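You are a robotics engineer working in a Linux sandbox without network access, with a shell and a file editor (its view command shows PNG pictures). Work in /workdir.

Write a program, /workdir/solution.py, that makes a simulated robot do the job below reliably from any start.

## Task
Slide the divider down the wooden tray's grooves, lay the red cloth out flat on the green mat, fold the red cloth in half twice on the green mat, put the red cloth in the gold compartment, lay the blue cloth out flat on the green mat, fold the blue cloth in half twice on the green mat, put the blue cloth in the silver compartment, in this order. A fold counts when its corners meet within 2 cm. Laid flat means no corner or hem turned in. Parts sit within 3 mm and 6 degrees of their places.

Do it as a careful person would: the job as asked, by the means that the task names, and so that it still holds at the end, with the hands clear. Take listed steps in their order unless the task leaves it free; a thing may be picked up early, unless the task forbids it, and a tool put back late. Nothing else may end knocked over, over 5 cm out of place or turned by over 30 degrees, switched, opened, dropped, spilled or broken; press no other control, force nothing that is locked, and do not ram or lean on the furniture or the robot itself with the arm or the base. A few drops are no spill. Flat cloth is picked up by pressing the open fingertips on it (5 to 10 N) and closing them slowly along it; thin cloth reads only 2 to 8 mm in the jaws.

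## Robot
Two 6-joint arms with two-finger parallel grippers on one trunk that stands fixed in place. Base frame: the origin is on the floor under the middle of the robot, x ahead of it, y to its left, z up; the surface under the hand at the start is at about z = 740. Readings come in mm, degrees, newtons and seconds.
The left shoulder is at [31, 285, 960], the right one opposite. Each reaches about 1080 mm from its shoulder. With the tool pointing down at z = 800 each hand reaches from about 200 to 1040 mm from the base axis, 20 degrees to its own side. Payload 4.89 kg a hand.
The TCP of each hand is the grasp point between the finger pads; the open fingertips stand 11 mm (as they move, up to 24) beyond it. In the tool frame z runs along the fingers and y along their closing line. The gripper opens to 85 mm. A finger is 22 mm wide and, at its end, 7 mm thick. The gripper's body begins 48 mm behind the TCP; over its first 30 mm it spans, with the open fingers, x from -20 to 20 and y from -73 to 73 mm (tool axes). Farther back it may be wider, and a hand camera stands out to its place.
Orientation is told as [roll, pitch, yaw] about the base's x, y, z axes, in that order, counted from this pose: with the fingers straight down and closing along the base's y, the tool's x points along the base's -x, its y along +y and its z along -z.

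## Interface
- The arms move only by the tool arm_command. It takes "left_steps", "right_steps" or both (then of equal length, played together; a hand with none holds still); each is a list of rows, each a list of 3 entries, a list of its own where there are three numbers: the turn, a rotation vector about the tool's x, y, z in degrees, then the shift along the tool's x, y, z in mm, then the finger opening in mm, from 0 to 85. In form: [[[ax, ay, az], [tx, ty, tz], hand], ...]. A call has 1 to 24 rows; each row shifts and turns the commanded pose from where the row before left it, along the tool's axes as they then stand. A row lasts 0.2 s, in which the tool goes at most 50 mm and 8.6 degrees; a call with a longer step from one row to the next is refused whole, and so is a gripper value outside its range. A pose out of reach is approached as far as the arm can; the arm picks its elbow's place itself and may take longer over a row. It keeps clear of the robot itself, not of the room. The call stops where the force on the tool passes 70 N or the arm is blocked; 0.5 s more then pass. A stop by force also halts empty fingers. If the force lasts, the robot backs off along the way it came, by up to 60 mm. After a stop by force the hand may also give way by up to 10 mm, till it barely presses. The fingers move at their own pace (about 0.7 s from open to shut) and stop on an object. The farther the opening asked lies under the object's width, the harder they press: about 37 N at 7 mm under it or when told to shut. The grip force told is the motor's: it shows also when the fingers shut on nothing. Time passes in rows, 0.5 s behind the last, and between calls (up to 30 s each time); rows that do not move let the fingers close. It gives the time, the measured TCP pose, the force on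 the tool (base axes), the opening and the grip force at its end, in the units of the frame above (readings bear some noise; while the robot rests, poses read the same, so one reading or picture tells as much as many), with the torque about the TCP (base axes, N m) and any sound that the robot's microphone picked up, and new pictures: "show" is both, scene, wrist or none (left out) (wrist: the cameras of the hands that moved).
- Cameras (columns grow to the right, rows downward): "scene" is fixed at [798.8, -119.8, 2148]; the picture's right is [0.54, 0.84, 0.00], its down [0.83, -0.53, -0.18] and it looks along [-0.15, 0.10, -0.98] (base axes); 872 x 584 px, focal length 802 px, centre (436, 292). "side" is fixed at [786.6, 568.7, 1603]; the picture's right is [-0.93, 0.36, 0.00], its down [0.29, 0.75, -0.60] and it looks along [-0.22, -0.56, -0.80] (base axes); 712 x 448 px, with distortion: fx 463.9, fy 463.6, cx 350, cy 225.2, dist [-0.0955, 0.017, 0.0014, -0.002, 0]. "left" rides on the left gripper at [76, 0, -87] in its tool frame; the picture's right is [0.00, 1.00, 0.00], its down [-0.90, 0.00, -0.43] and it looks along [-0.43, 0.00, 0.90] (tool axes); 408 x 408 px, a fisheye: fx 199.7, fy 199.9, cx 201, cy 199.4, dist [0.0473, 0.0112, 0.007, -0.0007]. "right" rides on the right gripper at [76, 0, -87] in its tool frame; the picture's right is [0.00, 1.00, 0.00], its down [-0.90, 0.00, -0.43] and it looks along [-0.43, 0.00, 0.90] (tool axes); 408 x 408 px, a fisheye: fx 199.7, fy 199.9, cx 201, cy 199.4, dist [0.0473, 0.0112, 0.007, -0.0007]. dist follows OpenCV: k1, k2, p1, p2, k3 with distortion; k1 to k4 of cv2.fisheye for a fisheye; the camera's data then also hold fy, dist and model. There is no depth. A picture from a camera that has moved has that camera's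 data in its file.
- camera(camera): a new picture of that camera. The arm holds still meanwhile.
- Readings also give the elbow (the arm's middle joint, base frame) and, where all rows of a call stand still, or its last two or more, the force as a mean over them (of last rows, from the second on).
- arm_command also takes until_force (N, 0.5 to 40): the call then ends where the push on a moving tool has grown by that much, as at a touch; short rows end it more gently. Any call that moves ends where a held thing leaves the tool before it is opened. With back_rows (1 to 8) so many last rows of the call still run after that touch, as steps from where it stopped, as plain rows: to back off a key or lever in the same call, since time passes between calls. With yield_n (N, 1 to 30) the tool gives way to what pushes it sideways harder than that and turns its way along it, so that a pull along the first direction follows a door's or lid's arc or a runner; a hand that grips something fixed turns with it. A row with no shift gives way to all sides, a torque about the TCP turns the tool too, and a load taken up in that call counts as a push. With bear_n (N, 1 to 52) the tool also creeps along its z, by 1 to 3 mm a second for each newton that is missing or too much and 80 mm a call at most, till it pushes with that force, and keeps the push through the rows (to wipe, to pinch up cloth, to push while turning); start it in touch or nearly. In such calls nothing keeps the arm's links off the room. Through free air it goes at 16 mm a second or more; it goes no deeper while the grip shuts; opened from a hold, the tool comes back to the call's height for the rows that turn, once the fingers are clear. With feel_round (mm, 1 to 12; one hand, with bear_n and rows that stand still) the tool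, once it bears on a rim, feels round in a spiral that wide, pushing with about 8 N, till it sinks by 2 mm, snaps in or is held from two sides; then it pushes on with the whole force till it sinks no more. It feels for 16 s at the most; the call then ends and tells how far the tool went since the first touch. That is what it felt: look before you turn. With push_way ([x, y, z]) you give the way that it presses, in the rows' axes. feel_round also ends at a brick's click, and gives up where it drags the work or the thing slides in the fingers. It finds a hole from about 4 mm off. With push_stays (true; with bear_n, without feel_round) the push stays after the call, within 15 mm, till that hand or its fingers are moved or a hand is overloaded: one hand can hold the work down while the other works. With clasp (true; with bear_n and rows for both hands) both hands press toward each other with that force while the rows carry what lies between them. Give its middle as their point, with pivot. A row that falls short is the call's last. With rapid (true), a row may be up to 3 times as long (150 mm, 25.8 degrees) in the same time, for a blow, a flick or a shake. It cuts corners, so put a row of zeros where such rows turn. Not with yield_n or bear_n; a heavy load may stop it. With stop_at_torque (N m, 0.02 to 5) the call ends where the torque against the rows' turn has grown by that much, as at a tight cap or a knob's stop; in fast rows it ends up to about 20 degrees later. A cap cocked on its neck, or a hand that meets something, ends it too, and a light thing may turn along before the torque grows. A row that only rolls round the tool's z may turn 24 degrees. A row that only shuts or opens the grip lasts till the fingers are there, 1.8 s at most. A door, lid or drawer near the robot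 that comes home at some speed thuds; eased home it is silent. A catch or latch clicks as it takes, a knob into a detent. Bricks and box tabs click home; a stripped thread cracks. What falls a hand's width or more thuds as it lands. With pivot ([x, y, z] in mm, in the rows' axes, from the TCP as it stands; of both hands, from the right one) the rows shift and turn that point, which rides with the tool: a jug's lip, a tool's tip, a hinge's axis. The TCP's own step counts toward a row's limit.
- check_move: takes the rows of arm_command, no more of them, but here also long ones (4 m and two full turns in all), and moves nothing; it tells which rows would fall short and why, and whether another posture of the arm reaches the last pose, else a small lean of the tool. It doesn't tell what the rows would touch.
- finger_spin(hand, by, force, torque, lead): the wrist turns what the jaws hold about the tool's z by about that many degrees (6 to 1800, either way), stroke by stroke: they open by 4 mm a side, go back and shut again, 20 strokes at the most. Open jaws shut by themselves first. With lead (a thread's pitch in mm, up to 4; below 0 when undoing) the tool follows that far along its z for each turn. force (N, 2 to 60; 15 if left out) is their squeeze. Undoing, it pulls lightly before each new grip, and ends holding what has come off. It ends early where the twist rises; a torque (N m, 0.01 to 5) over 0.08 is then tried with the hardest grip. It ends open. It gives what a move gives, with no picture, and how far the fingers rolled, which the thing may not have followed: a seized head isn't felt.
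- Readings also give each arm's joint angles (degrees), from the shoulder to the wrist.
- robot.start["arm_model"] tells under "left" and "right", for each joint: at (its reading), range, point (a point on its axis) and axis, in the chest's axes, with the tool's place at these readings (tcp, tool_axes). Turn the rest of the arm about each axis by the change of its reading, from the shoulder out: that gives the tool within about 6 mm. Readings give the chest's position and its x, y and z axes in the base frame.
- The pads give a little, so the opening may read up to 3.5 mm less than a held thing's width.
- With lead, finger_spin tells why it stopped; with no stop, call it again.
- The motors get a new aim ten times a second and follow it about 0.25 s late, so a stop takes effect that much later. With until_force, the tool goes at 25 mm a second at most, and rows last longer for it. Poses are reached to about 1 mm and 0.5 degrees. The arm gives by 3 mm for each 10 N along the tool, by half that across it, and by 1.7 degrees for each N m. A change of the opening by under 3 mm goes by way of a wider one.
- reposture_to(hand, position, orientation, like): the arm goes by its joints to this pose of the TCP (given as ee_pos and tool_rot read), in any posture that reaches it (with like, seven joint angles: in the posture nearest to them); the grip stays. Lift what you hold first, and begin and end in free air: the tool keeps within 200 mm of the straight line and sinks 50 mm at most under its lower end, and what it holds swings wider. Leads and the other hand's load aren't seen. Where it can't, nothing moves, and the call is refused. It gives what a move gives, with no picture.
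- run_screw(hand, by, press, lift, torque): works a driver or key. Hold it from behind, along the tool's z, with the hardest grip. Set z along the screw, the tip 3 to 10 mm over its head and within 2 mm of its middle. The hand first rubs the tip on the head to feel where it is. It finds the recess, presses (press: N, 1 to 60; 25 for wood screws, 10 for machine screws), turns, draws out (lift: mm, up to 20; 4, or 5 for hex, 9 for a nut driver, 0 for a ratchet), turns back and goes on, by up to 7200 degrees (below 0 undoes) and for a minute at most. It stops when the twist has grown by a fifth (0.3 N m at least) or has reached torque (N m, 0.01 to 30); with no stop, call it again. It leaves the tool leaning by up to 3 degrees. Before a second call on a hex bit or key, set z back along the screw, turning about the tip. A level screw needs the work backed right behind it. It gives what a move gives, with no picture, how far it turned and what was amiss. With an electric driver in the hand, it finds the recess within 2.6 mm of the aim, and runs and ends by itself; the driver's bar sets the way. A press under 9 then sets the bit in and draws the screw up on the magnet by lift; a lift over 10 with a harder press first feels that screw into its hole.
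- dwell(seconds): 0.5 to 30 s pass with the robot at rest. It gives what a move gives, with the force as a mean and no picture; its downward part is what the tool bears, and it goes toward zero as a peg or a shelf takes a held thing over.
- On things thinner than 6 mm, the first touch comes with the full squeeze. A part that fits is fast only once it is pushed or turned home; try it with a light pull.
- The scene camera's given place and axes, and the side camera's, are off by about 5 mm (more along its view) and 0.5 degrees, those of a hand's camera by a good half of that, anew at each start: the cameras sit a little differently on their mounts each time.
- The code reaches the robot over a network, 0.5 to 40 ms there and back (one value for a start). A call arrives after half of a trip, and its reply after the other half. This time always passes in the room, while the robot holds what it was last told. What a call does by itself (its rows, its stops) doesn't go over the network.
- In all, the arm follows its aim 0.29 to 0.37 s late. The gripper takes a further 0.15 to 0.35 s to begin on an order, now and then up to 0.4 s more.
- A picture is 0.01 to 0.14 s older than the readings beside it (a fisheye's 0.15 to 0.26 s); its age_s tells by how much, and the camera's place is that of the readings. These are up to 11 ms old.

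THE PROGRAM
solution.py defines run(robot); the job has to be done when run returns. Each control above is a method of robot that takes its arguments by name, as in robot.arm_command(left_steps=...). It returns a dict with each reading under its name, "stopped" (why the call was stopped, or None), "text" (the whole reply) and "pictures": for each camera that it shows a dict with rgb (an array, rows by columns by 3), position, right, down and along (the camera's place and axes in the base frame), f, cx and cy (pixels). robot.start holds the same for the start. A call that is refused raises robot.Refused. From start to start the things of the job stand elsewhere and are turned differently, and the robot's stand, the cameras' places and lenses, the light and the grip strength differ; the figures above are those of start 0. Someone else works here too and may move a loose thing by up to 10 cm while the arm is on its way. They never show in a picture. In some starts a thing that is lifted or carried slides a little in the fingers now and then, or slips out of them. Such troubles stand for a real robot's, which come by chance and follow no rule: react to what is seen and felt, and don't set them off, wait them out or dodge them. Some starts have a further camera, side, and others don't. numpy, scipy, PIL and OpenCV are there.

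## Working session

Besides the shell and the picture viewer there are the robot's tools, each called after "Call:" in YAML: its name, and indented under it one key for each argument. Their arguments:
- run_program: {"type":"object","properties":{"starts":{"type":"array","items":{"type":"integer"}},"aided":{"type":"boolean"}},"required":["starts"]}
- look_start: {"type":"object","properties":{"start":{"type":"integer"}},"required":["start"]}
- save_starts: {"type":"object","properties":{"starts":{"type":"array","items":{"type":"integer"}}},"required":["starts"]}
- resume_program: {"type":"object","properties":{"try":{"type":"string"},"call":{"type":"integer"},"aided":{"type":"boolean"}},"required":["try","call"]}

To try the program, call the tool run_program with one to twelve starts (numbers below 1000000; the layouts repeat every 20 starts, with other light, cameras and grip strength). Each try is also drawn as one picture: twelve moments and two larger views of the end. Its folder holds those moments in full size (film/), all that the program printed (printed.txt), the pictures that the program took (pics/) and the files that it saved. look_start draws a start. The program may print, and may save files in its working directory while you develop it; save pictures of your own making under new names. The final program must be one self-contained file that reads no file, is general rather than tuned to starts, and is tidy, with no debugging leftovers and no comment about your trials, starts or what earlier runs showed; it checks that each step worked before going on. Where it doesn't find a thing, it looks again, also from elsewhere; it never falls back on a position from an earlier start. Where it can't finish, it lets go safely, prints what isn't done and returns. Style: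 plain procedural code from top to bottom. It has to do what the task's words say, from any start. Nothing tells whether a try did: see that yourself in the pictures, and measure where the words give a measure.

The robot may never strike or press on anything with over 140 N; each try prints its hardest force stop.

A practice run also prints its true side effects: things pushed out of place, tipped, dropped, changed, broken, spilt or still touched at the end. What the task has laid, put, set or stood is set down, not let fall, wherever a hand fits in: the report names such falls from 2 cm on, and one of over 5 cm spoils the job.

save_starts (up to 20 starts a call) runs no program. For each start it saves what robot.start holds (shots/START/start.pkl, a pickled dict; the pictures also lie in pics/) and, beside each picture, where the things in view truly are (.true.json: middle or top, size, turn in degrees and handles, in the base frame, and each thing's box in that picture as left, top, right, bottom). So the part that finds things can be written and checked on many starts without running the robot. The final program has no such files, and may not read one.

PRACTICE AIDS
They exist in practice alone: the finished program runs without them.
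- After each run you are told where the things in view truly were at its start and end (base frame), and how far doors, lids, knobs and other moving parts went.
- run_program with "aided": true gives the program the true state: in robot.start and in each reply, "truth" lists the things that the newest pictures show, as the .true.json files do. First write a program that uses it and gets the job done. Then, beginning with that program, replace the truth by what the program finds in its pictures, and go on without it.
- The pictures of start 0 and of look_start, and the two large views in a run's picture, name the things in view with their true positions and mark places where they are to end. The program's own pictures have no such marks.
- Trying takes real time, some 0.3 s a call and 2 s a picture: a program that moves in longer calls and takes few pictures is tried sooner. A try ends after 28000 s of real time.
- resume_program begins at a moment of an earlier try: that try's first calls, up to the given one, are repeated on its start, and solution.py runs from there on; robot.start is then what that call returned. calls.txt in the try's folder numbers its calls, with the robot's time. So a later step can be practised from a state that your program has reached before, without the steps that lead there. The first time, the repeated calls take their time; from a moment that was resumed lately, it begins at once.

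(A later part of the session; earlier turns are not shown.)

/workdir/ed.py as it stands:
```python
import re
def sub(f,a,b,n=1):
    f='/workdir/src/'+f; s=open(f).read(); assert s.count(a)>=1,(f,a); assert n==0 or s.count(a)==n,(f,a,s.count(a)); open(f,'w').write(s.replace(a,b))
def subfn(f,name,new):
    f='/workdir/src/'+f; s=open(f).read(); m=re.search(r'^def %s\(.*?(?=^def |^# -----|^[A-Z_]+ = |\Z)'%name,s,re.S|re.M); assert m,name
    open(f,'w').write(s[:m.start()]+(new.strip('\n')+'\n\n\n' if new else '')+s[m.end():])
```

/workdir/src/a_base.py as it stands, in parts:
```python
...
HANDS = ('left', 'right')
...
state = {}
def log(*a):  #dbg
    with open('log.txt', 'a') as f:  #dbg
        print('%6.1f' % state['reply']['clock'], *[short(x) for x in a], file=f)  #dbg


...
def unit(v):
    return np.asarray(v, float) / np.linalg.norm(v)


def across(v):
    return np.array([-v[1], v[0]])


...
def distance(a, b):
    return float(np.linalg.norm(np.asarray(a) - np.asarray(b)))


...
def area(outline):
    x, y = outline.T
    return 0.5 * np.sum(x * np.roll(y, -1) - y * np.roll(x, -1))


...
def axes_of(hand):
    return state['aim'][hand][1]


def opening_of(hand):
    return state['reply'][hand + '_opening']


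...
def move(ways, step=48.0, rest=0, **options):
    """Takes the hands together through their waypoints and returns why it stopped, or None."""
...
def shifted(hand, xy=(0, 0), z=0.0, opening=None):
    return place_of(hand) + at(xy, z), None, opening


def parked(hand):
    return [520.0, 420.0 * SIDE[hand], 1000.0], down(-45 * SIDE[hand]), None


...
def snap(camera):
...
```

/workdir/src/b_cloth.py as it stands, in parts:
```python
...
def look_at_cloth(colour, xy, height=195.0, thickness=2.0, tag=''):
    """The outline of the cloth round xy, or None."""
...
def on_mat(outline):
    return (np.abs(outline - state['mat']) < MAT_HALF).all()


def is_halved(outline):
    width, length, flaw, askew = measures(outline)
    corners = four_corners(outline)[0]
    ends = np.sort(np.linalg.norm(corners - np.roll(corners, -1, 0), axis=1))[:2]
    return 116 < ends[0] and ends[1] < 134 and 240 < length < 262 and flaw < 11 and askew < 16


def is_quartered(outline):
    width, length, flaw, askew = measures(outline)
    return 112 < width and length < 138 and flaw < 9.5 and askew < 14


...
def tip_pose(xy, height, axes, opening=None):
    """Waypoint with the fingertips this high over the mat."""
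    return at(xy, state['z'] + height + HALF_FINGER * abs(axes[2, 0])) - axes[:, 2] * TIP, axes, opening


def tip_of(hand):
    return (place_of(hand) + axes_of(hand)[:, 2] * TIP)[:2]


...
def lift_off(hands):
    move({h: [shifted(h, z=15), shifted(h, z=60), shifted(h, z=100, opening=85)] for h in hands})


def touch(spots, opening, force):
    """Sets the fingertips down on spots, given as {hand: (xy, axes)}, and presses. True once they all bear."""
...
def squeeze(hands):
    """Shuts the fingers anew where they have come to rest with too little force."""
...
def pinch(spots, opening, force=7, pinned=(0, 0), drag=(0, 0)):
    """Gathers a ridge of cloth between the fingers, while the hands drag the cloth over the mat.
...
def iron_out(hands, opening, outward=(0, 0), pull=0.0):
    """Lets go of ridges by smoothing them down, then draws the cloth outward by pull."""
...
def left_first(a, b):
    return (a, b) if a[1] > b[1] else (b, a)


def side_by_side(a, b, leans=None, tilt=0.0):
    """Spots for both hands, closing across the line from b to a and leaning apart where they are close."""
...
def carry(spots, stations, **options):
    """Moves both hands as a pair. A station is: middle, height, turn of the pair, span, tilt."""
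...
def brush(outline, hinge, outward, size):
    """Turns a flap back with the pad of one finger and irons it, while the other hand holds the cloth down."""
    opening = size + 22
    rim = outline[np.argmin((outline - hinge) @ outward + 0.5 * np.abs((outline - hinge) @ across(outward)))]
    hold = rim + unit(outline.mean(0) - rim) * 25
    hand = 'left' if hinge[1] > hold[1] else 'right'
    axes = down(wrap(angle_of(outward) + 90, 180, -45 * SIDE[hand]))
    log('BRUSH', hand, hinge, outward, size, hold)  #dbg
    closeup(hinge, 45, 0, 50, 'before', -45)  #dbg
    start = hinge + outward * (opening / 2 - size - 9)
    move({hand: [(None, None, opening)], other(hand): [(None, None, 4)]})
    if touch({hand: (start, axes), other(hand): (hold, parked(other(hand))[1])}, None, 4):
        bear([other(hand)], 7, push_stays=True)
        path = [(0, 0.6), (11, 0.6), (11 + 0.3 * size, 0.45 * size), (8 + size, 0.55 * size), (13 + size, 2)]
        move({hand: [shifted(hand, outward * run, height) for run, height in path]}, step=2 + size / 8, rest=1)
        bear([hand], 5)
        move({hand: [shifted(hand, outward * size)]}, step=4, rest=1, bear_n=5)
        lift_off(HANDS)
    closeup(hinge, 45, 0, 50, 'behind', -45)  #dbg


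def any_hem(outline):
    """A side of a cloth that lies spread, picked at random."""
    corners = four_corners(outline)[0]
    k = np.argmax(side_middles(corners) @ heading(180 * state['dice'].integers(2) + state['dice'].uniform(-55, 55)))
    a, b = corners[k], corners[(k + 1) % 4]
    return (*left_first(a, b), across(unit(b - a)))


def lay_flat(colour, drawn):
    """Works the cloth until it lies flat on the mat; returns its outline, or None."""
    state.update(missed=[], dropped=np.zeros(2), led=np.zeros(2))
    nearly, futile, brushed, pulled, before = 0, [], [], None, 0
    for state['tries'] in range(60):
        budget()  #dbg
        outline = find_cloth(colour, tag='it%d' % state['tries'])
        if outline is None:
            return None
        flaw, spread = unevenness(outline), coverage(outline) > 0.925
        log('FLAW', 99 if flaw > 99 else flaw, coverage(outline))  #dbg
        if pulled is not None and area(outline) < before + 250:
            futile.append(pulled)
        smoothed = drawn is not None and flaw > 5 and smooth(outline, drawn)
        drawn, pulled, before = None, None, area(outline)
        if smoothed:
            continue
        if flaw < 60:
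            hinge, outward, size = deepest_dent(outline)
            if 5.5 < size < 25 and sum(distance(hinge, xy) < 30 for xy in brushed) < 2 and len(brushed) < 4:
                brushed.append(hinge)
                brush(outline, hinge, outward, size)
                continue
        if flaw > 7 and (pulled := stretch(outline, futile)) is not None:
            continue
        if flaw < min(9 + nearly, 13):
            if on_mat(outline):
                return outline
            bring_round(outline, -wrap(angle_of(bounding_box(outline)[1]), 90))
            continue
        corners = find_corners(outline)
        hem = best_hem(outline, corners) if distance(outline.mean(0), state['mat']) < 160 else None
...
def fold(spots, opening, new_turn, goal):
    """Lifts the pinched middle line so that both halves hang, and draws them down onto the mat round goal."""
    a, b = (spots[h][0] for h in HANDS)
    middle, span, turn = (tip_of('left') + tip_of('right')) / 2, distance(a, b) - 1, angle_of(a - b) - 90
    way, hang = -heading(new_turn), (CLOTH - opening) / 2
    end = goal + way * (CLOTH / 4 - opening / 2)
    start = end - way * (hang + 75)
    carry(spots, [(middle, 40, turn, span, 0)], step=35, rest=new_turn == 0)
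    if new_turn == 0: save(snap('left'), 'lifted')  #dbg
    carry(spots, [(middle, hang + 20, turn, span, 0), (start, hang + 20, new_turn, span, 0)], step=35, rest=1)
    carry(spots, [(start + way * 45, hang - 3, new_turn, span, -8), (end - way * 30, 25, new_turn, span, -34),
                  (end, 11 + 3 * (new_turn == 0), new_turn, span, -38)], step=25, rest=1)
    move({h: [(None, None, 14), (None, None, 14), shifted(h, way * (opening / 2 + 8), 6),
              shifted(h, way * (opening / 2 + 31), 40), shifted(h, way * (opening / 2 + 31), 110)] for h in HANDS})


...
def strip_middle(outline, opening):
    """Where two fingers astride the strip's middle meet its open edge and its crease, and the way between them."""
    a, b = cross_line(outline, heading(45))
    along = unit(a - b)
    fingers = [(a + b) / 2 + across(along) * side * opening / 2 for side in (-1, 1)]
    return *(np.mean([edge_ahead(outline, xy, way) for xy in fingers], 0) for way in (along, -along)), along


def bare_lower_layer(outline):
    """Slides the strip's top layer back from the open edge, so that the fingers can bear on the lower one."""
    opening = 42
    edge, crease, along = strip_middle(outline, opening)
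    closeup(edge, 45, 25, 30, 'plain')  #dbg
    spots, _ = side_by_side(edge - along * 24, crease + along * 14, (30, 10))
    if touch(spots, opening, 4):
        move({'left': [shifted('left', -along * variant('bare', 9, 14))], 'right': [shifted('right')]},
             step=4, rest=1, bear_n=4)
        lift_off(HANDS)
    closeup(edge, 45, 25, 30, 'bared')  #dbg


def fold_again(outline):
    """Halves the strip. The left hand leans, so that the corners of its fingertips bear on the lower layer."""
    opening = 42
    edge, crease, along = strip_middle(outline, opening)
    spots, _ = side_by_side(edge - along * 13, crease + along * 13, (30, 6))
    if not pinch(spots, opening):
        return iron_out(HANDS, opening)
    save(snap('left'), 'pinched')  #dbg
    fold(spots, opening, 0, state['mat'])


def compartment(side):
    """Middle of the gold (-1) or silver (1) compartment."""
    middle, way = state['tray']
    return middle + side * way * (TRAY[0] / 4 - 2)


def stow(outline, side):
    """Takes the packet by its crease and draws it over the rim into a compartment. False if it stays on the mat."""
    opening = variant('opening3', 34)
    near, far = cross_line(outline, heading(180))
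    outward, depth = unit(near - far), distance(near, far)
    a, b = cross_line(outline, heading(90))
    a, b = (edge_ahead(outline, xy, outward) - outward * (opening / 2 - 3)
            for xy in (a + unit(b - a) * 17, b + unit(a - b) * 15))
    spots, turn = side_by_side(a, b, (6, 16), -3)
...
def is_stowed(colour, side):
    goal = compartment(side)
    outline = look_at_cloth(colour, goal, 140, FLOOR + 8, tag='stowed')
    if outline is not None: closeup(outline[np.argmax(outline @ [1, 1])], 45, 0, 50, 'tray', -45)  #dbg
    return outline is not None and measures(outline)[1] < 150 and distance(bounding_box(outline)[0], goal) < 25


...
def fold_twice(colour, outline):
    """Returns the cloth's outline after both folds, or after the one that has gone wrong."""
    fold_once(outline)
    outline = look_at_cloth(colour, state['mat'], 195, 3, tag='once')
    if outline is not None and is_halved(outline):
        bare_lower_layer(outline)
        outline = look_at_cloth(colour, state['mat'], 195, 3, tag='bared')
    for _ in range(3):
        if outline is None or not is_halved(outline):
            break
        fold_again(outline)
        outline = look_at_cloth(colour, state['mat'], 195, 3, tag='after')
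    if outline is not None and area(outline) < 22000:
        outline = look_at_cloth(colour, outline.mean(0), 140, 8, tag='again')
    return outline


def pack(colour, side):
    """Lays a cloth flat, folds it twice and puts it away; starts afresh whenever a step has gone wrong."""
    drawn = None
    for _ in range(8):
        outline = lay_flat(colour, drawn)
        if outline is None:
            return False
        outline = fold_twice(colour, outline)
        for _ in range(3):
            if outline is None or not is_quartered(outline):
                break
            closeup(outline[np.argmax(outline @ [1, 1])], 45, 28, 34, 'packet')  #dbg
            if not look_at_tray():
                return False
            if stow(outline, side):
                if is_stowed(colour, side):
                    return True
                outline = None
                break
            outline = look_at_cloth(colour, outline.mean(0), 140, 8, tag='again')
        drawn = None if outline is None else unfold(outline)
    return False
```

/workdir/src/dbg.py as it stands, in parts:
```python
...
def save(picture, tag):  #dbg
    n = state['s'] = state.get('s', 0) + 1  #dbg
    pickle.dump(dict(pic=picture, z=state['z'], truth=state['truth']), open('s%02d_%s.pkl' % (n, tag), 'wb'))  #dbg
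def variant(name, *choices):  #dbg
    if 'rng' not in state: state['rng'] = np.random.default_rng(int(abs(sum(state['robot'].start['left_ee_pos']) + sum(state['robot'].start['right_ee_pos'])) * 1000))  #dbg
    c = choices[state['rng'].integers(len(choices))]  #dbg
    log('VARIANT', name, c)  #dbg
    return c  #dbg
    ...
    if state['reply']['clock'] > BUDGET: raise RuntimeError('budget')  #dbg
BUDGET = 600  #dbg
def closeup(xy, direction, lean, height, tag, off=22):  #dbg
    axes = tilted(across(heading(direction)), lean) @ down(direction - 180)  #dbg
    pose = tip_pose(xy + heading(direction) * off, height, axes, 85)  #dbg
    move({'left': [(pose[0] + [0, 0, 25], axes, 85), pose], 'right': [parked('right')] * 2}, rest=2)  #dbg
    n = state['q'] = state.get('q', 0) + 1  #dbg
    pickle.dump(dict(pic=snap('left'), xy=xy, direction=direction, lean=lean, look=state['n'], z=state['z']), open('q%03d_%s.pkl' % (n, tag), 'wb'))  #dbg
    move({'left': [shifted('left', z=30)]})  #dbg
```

View /workdir/pics/a.png

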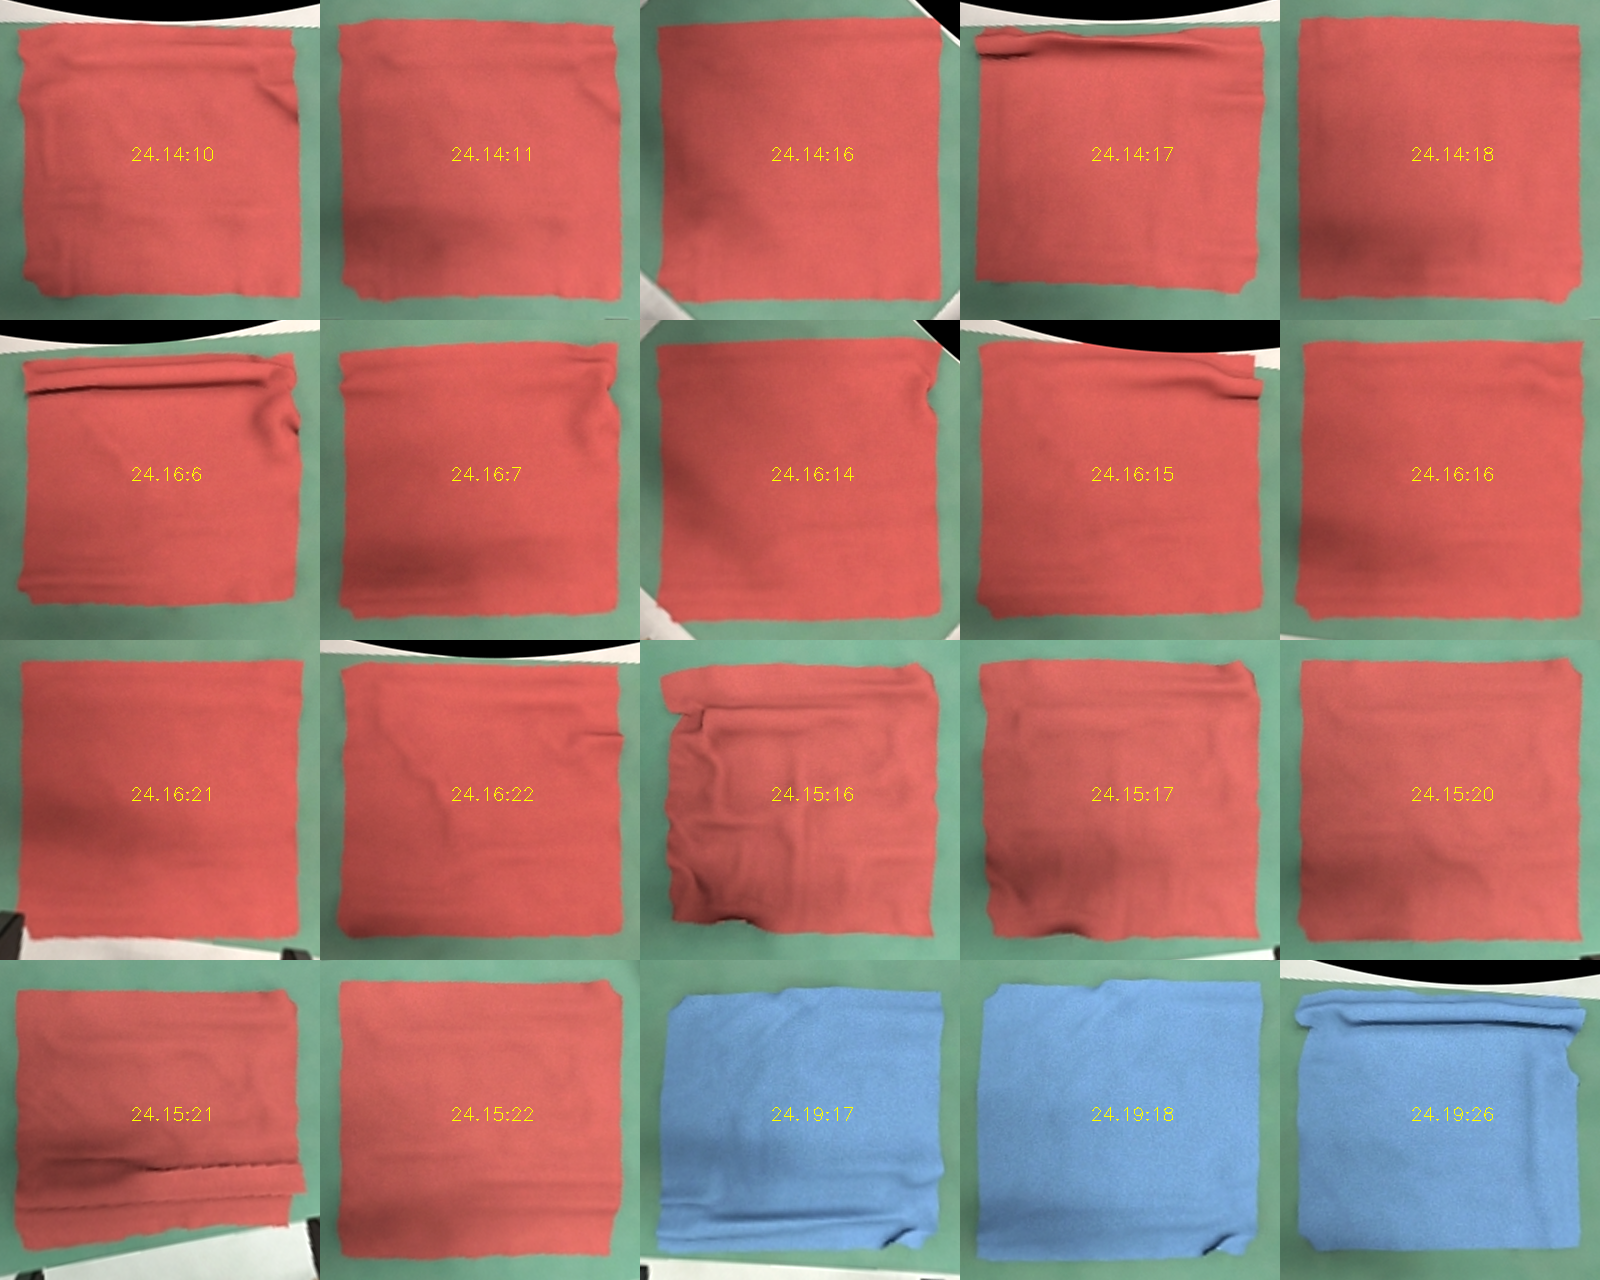

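```bash
cd /workdir; cp src/b_cloth.py src/b_cloth_024.py; cat > /tmp/p25.py <<'EOF'
from ed import sub, subfn
F='b_cloth.py'
subfn(F,'bare_lower_layer','')
sub(F,'''    if outline is not None and is_halved(outline):
        bare_lower_layer(outline)
        outline = look_at_cloth(colour, state['mat'], 195, 3, tag='bared')
''','')
subfn(F,'fold_again','''
def fold_again(outline):
    """Halves the strip. Both hands pinch it near its crease, where the lower layer follows the upper one."""
    kind, reach, opening = variant('kind', ('slide', 48, 50), ('slide', 58, 50), ('over', 72, 42), ('hop', 52, 42), ('over', 56, 42))
    edge, crease, along = strip_middle(outline, opening)
    lean = (135 - (reach - 14)) / 4 + 1.5
    spots, _ = side_by_side(crease + along * reach, crease + along * 14, (lean, lean))
    if not pinch(spots, opening):
        return iron_out(HANDS, opening)
    save(snap('left'), 'pinched')  #dbg
    if kind != 'over':
        height, gap = (3, 16) if kind == 'slide' else (14, 26)
        if kind == 'hop':
            move({h: [tip_pose(tip_of(h), 28, axes_of(h)), tip_pose(tip_of(h), height, axes_of(h))] for h in HANDS}, step=15, rest=1)
        else:
            move({h: [tip_pose(tip_of(h), height, axes_of(h))] for h in HANDS}, rest=1)
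        move({'left': [(None, None, gap)]}, rest=1)
        spots, _ = side_by_side(edge - along * 16, crease + along * 14, (6, lean))
        move({'left': [tip_pose(spots['left'][0], height, spots['left'][1])]}, step=12, rest=2)
        save(snap('left'), 'slid')  #dbg
        move({'left': [(None, None, 0)]}, rest=1)
        squeeze(HANDS)
        log('REGRIP', [opening_of(h) for h in HANDS])  #dbg
    fold(spots, opening, 0, state['mat'])
''')
sub(F,'''    carry(spots, [(start + way * 45, hang - 3, new_turn, span, -8)''','''    if new_turn == 0: save(snap('left'), 'hung')  #dbg
    carry(spots, [(start + way * 45, hang - 3, new_turn, span, -8)''')
sub(F,'''def any_hem(outline):''','''def untuck(outline, hinge, outward, size):
    """Presses on a flap that is turned under and draws the cloth away from it, so that the mat pulls it out."""
    rim = outline[np.argmin((outline - hinge) @ outward + 0.5 * np.abs((outline - hinge) @ across(outward)))]
    force = variant('untuck', 4, 8)
    log('UNTUCK', hinge, outward, size)  #dbg
    points = left_first(hinge - outward * size / 2, rim + unit(outline.mean(0) - rim) * 20)
    if touch({h: (xy, parked(h)[1]) for h, xy in zip(HANDS, points)}, 4, force):
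        move({h: [shifted(h, -outward * (2 * size + 14))] for h in HANDS}, step=5, rest=1, bear_n=force)
        lift_off(HANDS)


def any_hem(outline):''')
sub(F,'''            if 5.5 < size < 25 and sum(distance(hinge, xy) < 30 for xy in brushed) < 2 and len(brushed) < 4:
                brushed.append(hinge)
                brush(outline, hinge, outward, size)
                continue
''','''            strokes = sum(distance(hinge, xy) < 60 for xy in brushed)
            if 5.5 < size < 25 and strokes < 3 and len(brushed) < 5:
                brushed.append(hinge)
                (brush if strokes == 1 else untuck)(outline, hinge, outward, size)
                continue
        if flaw < 22 and state['reply']['clock'] > began + 130 and on_mat(outline): return outline  #dbg
''')
sub(F,'''    nearly, futile, brushed, pulled, before = 0, [], [], None, 0
''','''    nearly, futile, brushed, pulled, before = 0, [], [], None, 0
    began = state['reply']['clock']  #dbg
''')
sub(F,'''        if flaw > 7 and (pulled''','''        if flaw > 7 and (flaw < 60 or not futile) and (pulled''')
sub(F,'''    closeup(hinge, 45, 0, 50, 'before', -45)  #dbg
''','')
sub(F,'''    closeup(hinge, 45, 0, 50, 'behind', -45)  #dbg
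''','')
sub(F,'''            if outline is None or not is_quartered(outline):
                break
''','''            if outline is None or not (is_quartered(outline) or area(outline) < 22000):
                break
''')
sub(F,'''                if is_stowed(colour, side):
''','''                if is_stowed(colour, side) or True:
''')
sub(F,'''    if outline is not None: closeup(outline[np.argmax(outline @ [1, 1])], 45, 0, 50, 'tray', -45)  #dbg
''','')
sub('dbg.py','BUDGET = 600','BUDGET = 330')
EOF
python3 /tmp/p25.py 2>&1 || (cp /tmp/p25.py . && python3 p25.py; rm p25.py); grep -n "kind" src/b_cloth.py | head -3
./build.sh c_tray.py b_cloth.py e13.py; R=runs/016_start6; SIDE=1 python3 mock.py 0 $R/v01.pkl $R/v02.pkl runs/024_start14/v11.pkl runs/024_start14/v11.pkl $R/v07.pkl $R/v08.pkl $R/v09.pkl $R/v10.pkl $R/v11.pkl | grep -v ' move ' | head -60; cat op.py
```

```text
613:    kind, reach, opening = variant('kind', ('slide', 48, 50), ('slide', 58, 50), ('over', 72, 42), ('hop', 52, 42), ('over', 56, 42))
620:    if kind != 'over':
621:        height, gap = (3, 16) if kind == 'slide' else (14, 26)
built
Not done: folding the blue cloth and putting it in the silver compartment
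   2.1 SEARCH mat_in left 0 [614.5, 13.0]
   5.0 MOUNT right [0.0, 0.0, 0.0]
   7.9 MOUNT left [0.0, 0.0, 0.0]
  13.1 MAT Z 740.6
  16.1 TRAY SCORE 0.9959999918937683
  16.1 SEARCH tray_in left 0 [[616.0, 330.0], [1.0, 0.0]]
  19.2 TRAY [613.4, 330.5] 0.105 [346.3, 175.1]
  19.2 LABELS [5.2, 4.2]
  22.1 LOOK 1 it0 top 800.0
  25.0 SEARCH cloth_in left 0 [551.1, -291.3]
  27.9 LOOK 2 pile area 12686.3 box [139.6, 136.4] mid [543.8, -292.2] top 800.0
  27.9 FLAW 99 0.197
  27.9 HEM None
  27.9 SHAKE [573.2, -238.2] 0
  32.7 MOMENT [[[0, 0, 0], [0, 0, 7]]]
  34.8 PINCH [1.8] [40]
  51.2 LOOK 3 it1 area 62239.8 box [255.3, 254.9] mid [631.6, 23.1] top 800.0
  51.2 UNEVEN blunt [4.5, 5.8, 9.6, 2.6] stray [5.2, 1.7, 8.5, 3.4] short [-0.0, -1.0, 1.0, -2.1, 0.4, 2.9, 4.1, 2.8, 0.7, 1.2, 5.8]
  51.2 FLAW 14.3 0.965
  51.2 VARIANT untuck 8
  51.2 UNTUCK [748.3, -91.4] [0.801, -0.599] 8.7
  61.0 LOOK 4 it2 area 62239.8 box [255.3, 254.9] mid [631.6, 23.1] top 800.0
  61.0 UNEVEN blunt [4.5, 5.8, 9.6, 2.6] stray [5.2, 1.7, 8.5, 3.4] short [-0.0, -1.0, 1.0, -2.1, 0.4, 2.9, 4.1, 2.8, 0.7, 1.2, 5.8]
  61.0 FLAW 14.3 0.965
  61.0 BRUSH right [748.3, -91.4] [0.801, -0.599] 8.7 [528.6, 123.0]
  75.4 LOOK 5 it3 area 63664.7 box [257.6, 255.0] mid [599.9, 24.2] top 800.0
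  75.4 UNEVEN blunt [0.4, 2.3, 2.7, 3.2] stray [1.1, 1.2, 2.5, 3.5] short [-4.9, -0.6, -1.6, -2.4, -4.3, 1.8, -1.6, -0.9, -0.3, -1.3, 1.4]
  75.4 FLAW 4.6 0.987
  75.4 VARIANT shift1 3
  80.5 MOMENT [[[0, 0, 0], [0, 0, 7]], [[0, 0, 0], [0, 0, 7]]]
  82.8 PINCH [1.8, 1.8] [40, 40]
  95.5 LOOK 6 once area 32901.9 box [267.8, 131.5] mid [614.2, 21.9] top 800.0
  95.5 MEASURES 126.5 260.3 stray [3.2, 1.0, 0.8, 7.8] blunt [0.2, 0.6, 1.4, 9.1] askew 3.3 sides [256.7, 123.9, 264.0, 129.3]
  95.5 VARIANT kind ['over', 56, 42]
 100.6 MOMENT [[[0, 0, 0], [0, 0, 7]], [[0, 0, 0], [0, 0, 7]]]
 103.1 PINCH [1.8, 1.8] [40, 40]
 114.8 LOOK 7 after area 16694.6 box [134.5, 130.9] mid [623.0, 12.1] top 800.0
 114.8 MEASURES 128.1 130.6 stray [6.3, 1.4, 0.5, 2.0] blunt [2.8, 7.1, 1.1, 3.3] askew 3.5 sides [131.2, 128.9, 130.1, 127.3]
 116.1 LOOK 8 again area 16233.4 box [132.7, 129.3] mid [623.0, 12.5] top 800.0
 116.1 MEASURES 126.1 128.9 stray [5.8, 1.9, 0.8, 1.6] blunt [2.2, 6.8, 0.7, 2.9] askew 4.7 sides [129.8, 127.2, 128.0, 125.0]
 122.6 TRAY [613.2, 330.4] 0.117 [345.9, 174.7]
 122.6 VARIANT opening3 34
 127.3 MOMENT [[[0, 0, 0], [0, 0, 7]], [[0, 0, 0], [0, 0, 7]]]
 129.4 PINCH [1.8, 1.8] [40, 40]
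 147.1 LOOK 9 stowed top 800.0
 150.0 LOOK 10 it0 top 794.0
 152.9 SEARCH cloth_in left 0 [719.3, -295.7]
 155.8 LOOK 11 pile area 14868.6 box [138.8, 137.9] mid [722.3, -308.2] top 794.0
 155.8 FLAW 99 0.23
 155.8 HEM None
 155.8 SHAKE [753.5, -345.7] 0
 160.2 MOMENT [[[0, 0, 0], [0, 0, 7]]]
 162.3 PINCH [1.8] [40]
 178.7 LOOK 12 it1 top 794.0
 181.6 SEARCH cloth_in left 0 [719.3, -295.7]
 184.5 LOOK 13 pile area 14868.6 box [138.8, 137.9] mid [722.3, -308.2] top 794.0
 184.5 FLAW 99 0.23
 184.5 HEM None
 184.5 SHAKE [753.5, -345.7] 0
import sys,glob,re
# op.py glob : sequence of operations in lay_flat with flaw/coverage
for d in sorted(glob.glob('runs/'+sys.argv[1]),key=lambda d:int(d.split('start')[1].split('_')[0])):
    out=''
    for l in open(d+'/log.txt'):
        w=l.split()
        if len(w)<2: continue
        if w[1]=='LOOK': n=w[2]; out+=(' |%s@%.0f|'%(w[3],float(w[0])) if w[3] in('once','stowed') else '')
        if w[1]=='FLAW': out+=' %s:'%n+('f%.0f'%float(w[2]) if float(w[2])<99 else 'c%.0f'%(100*float(w[3])))
        if w[1]=='HEM' and w[2]!='None': out+='L'
        if w[1]=='SHAKE': out+='S'
        if w[1]=='STRETCH': out+='t%.0f'%float(w[2])
        if w[1]=='VARIANT' and w[2] in('depth','repair'): out+={'depth':'S','repair':'R'}[w[2]]+w[3][:2]
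        if w[1]=='SMOOTH': out+='m'
        if w[1]=='BRUSH': out+='B%.0f'%float(l.split(']')[2].split()[0])
        if w[1]=='ROUND': out+='o'
        if 'Error' in l and 'budget' not in l: out+=' '+l
    print(d[5:],out)
```

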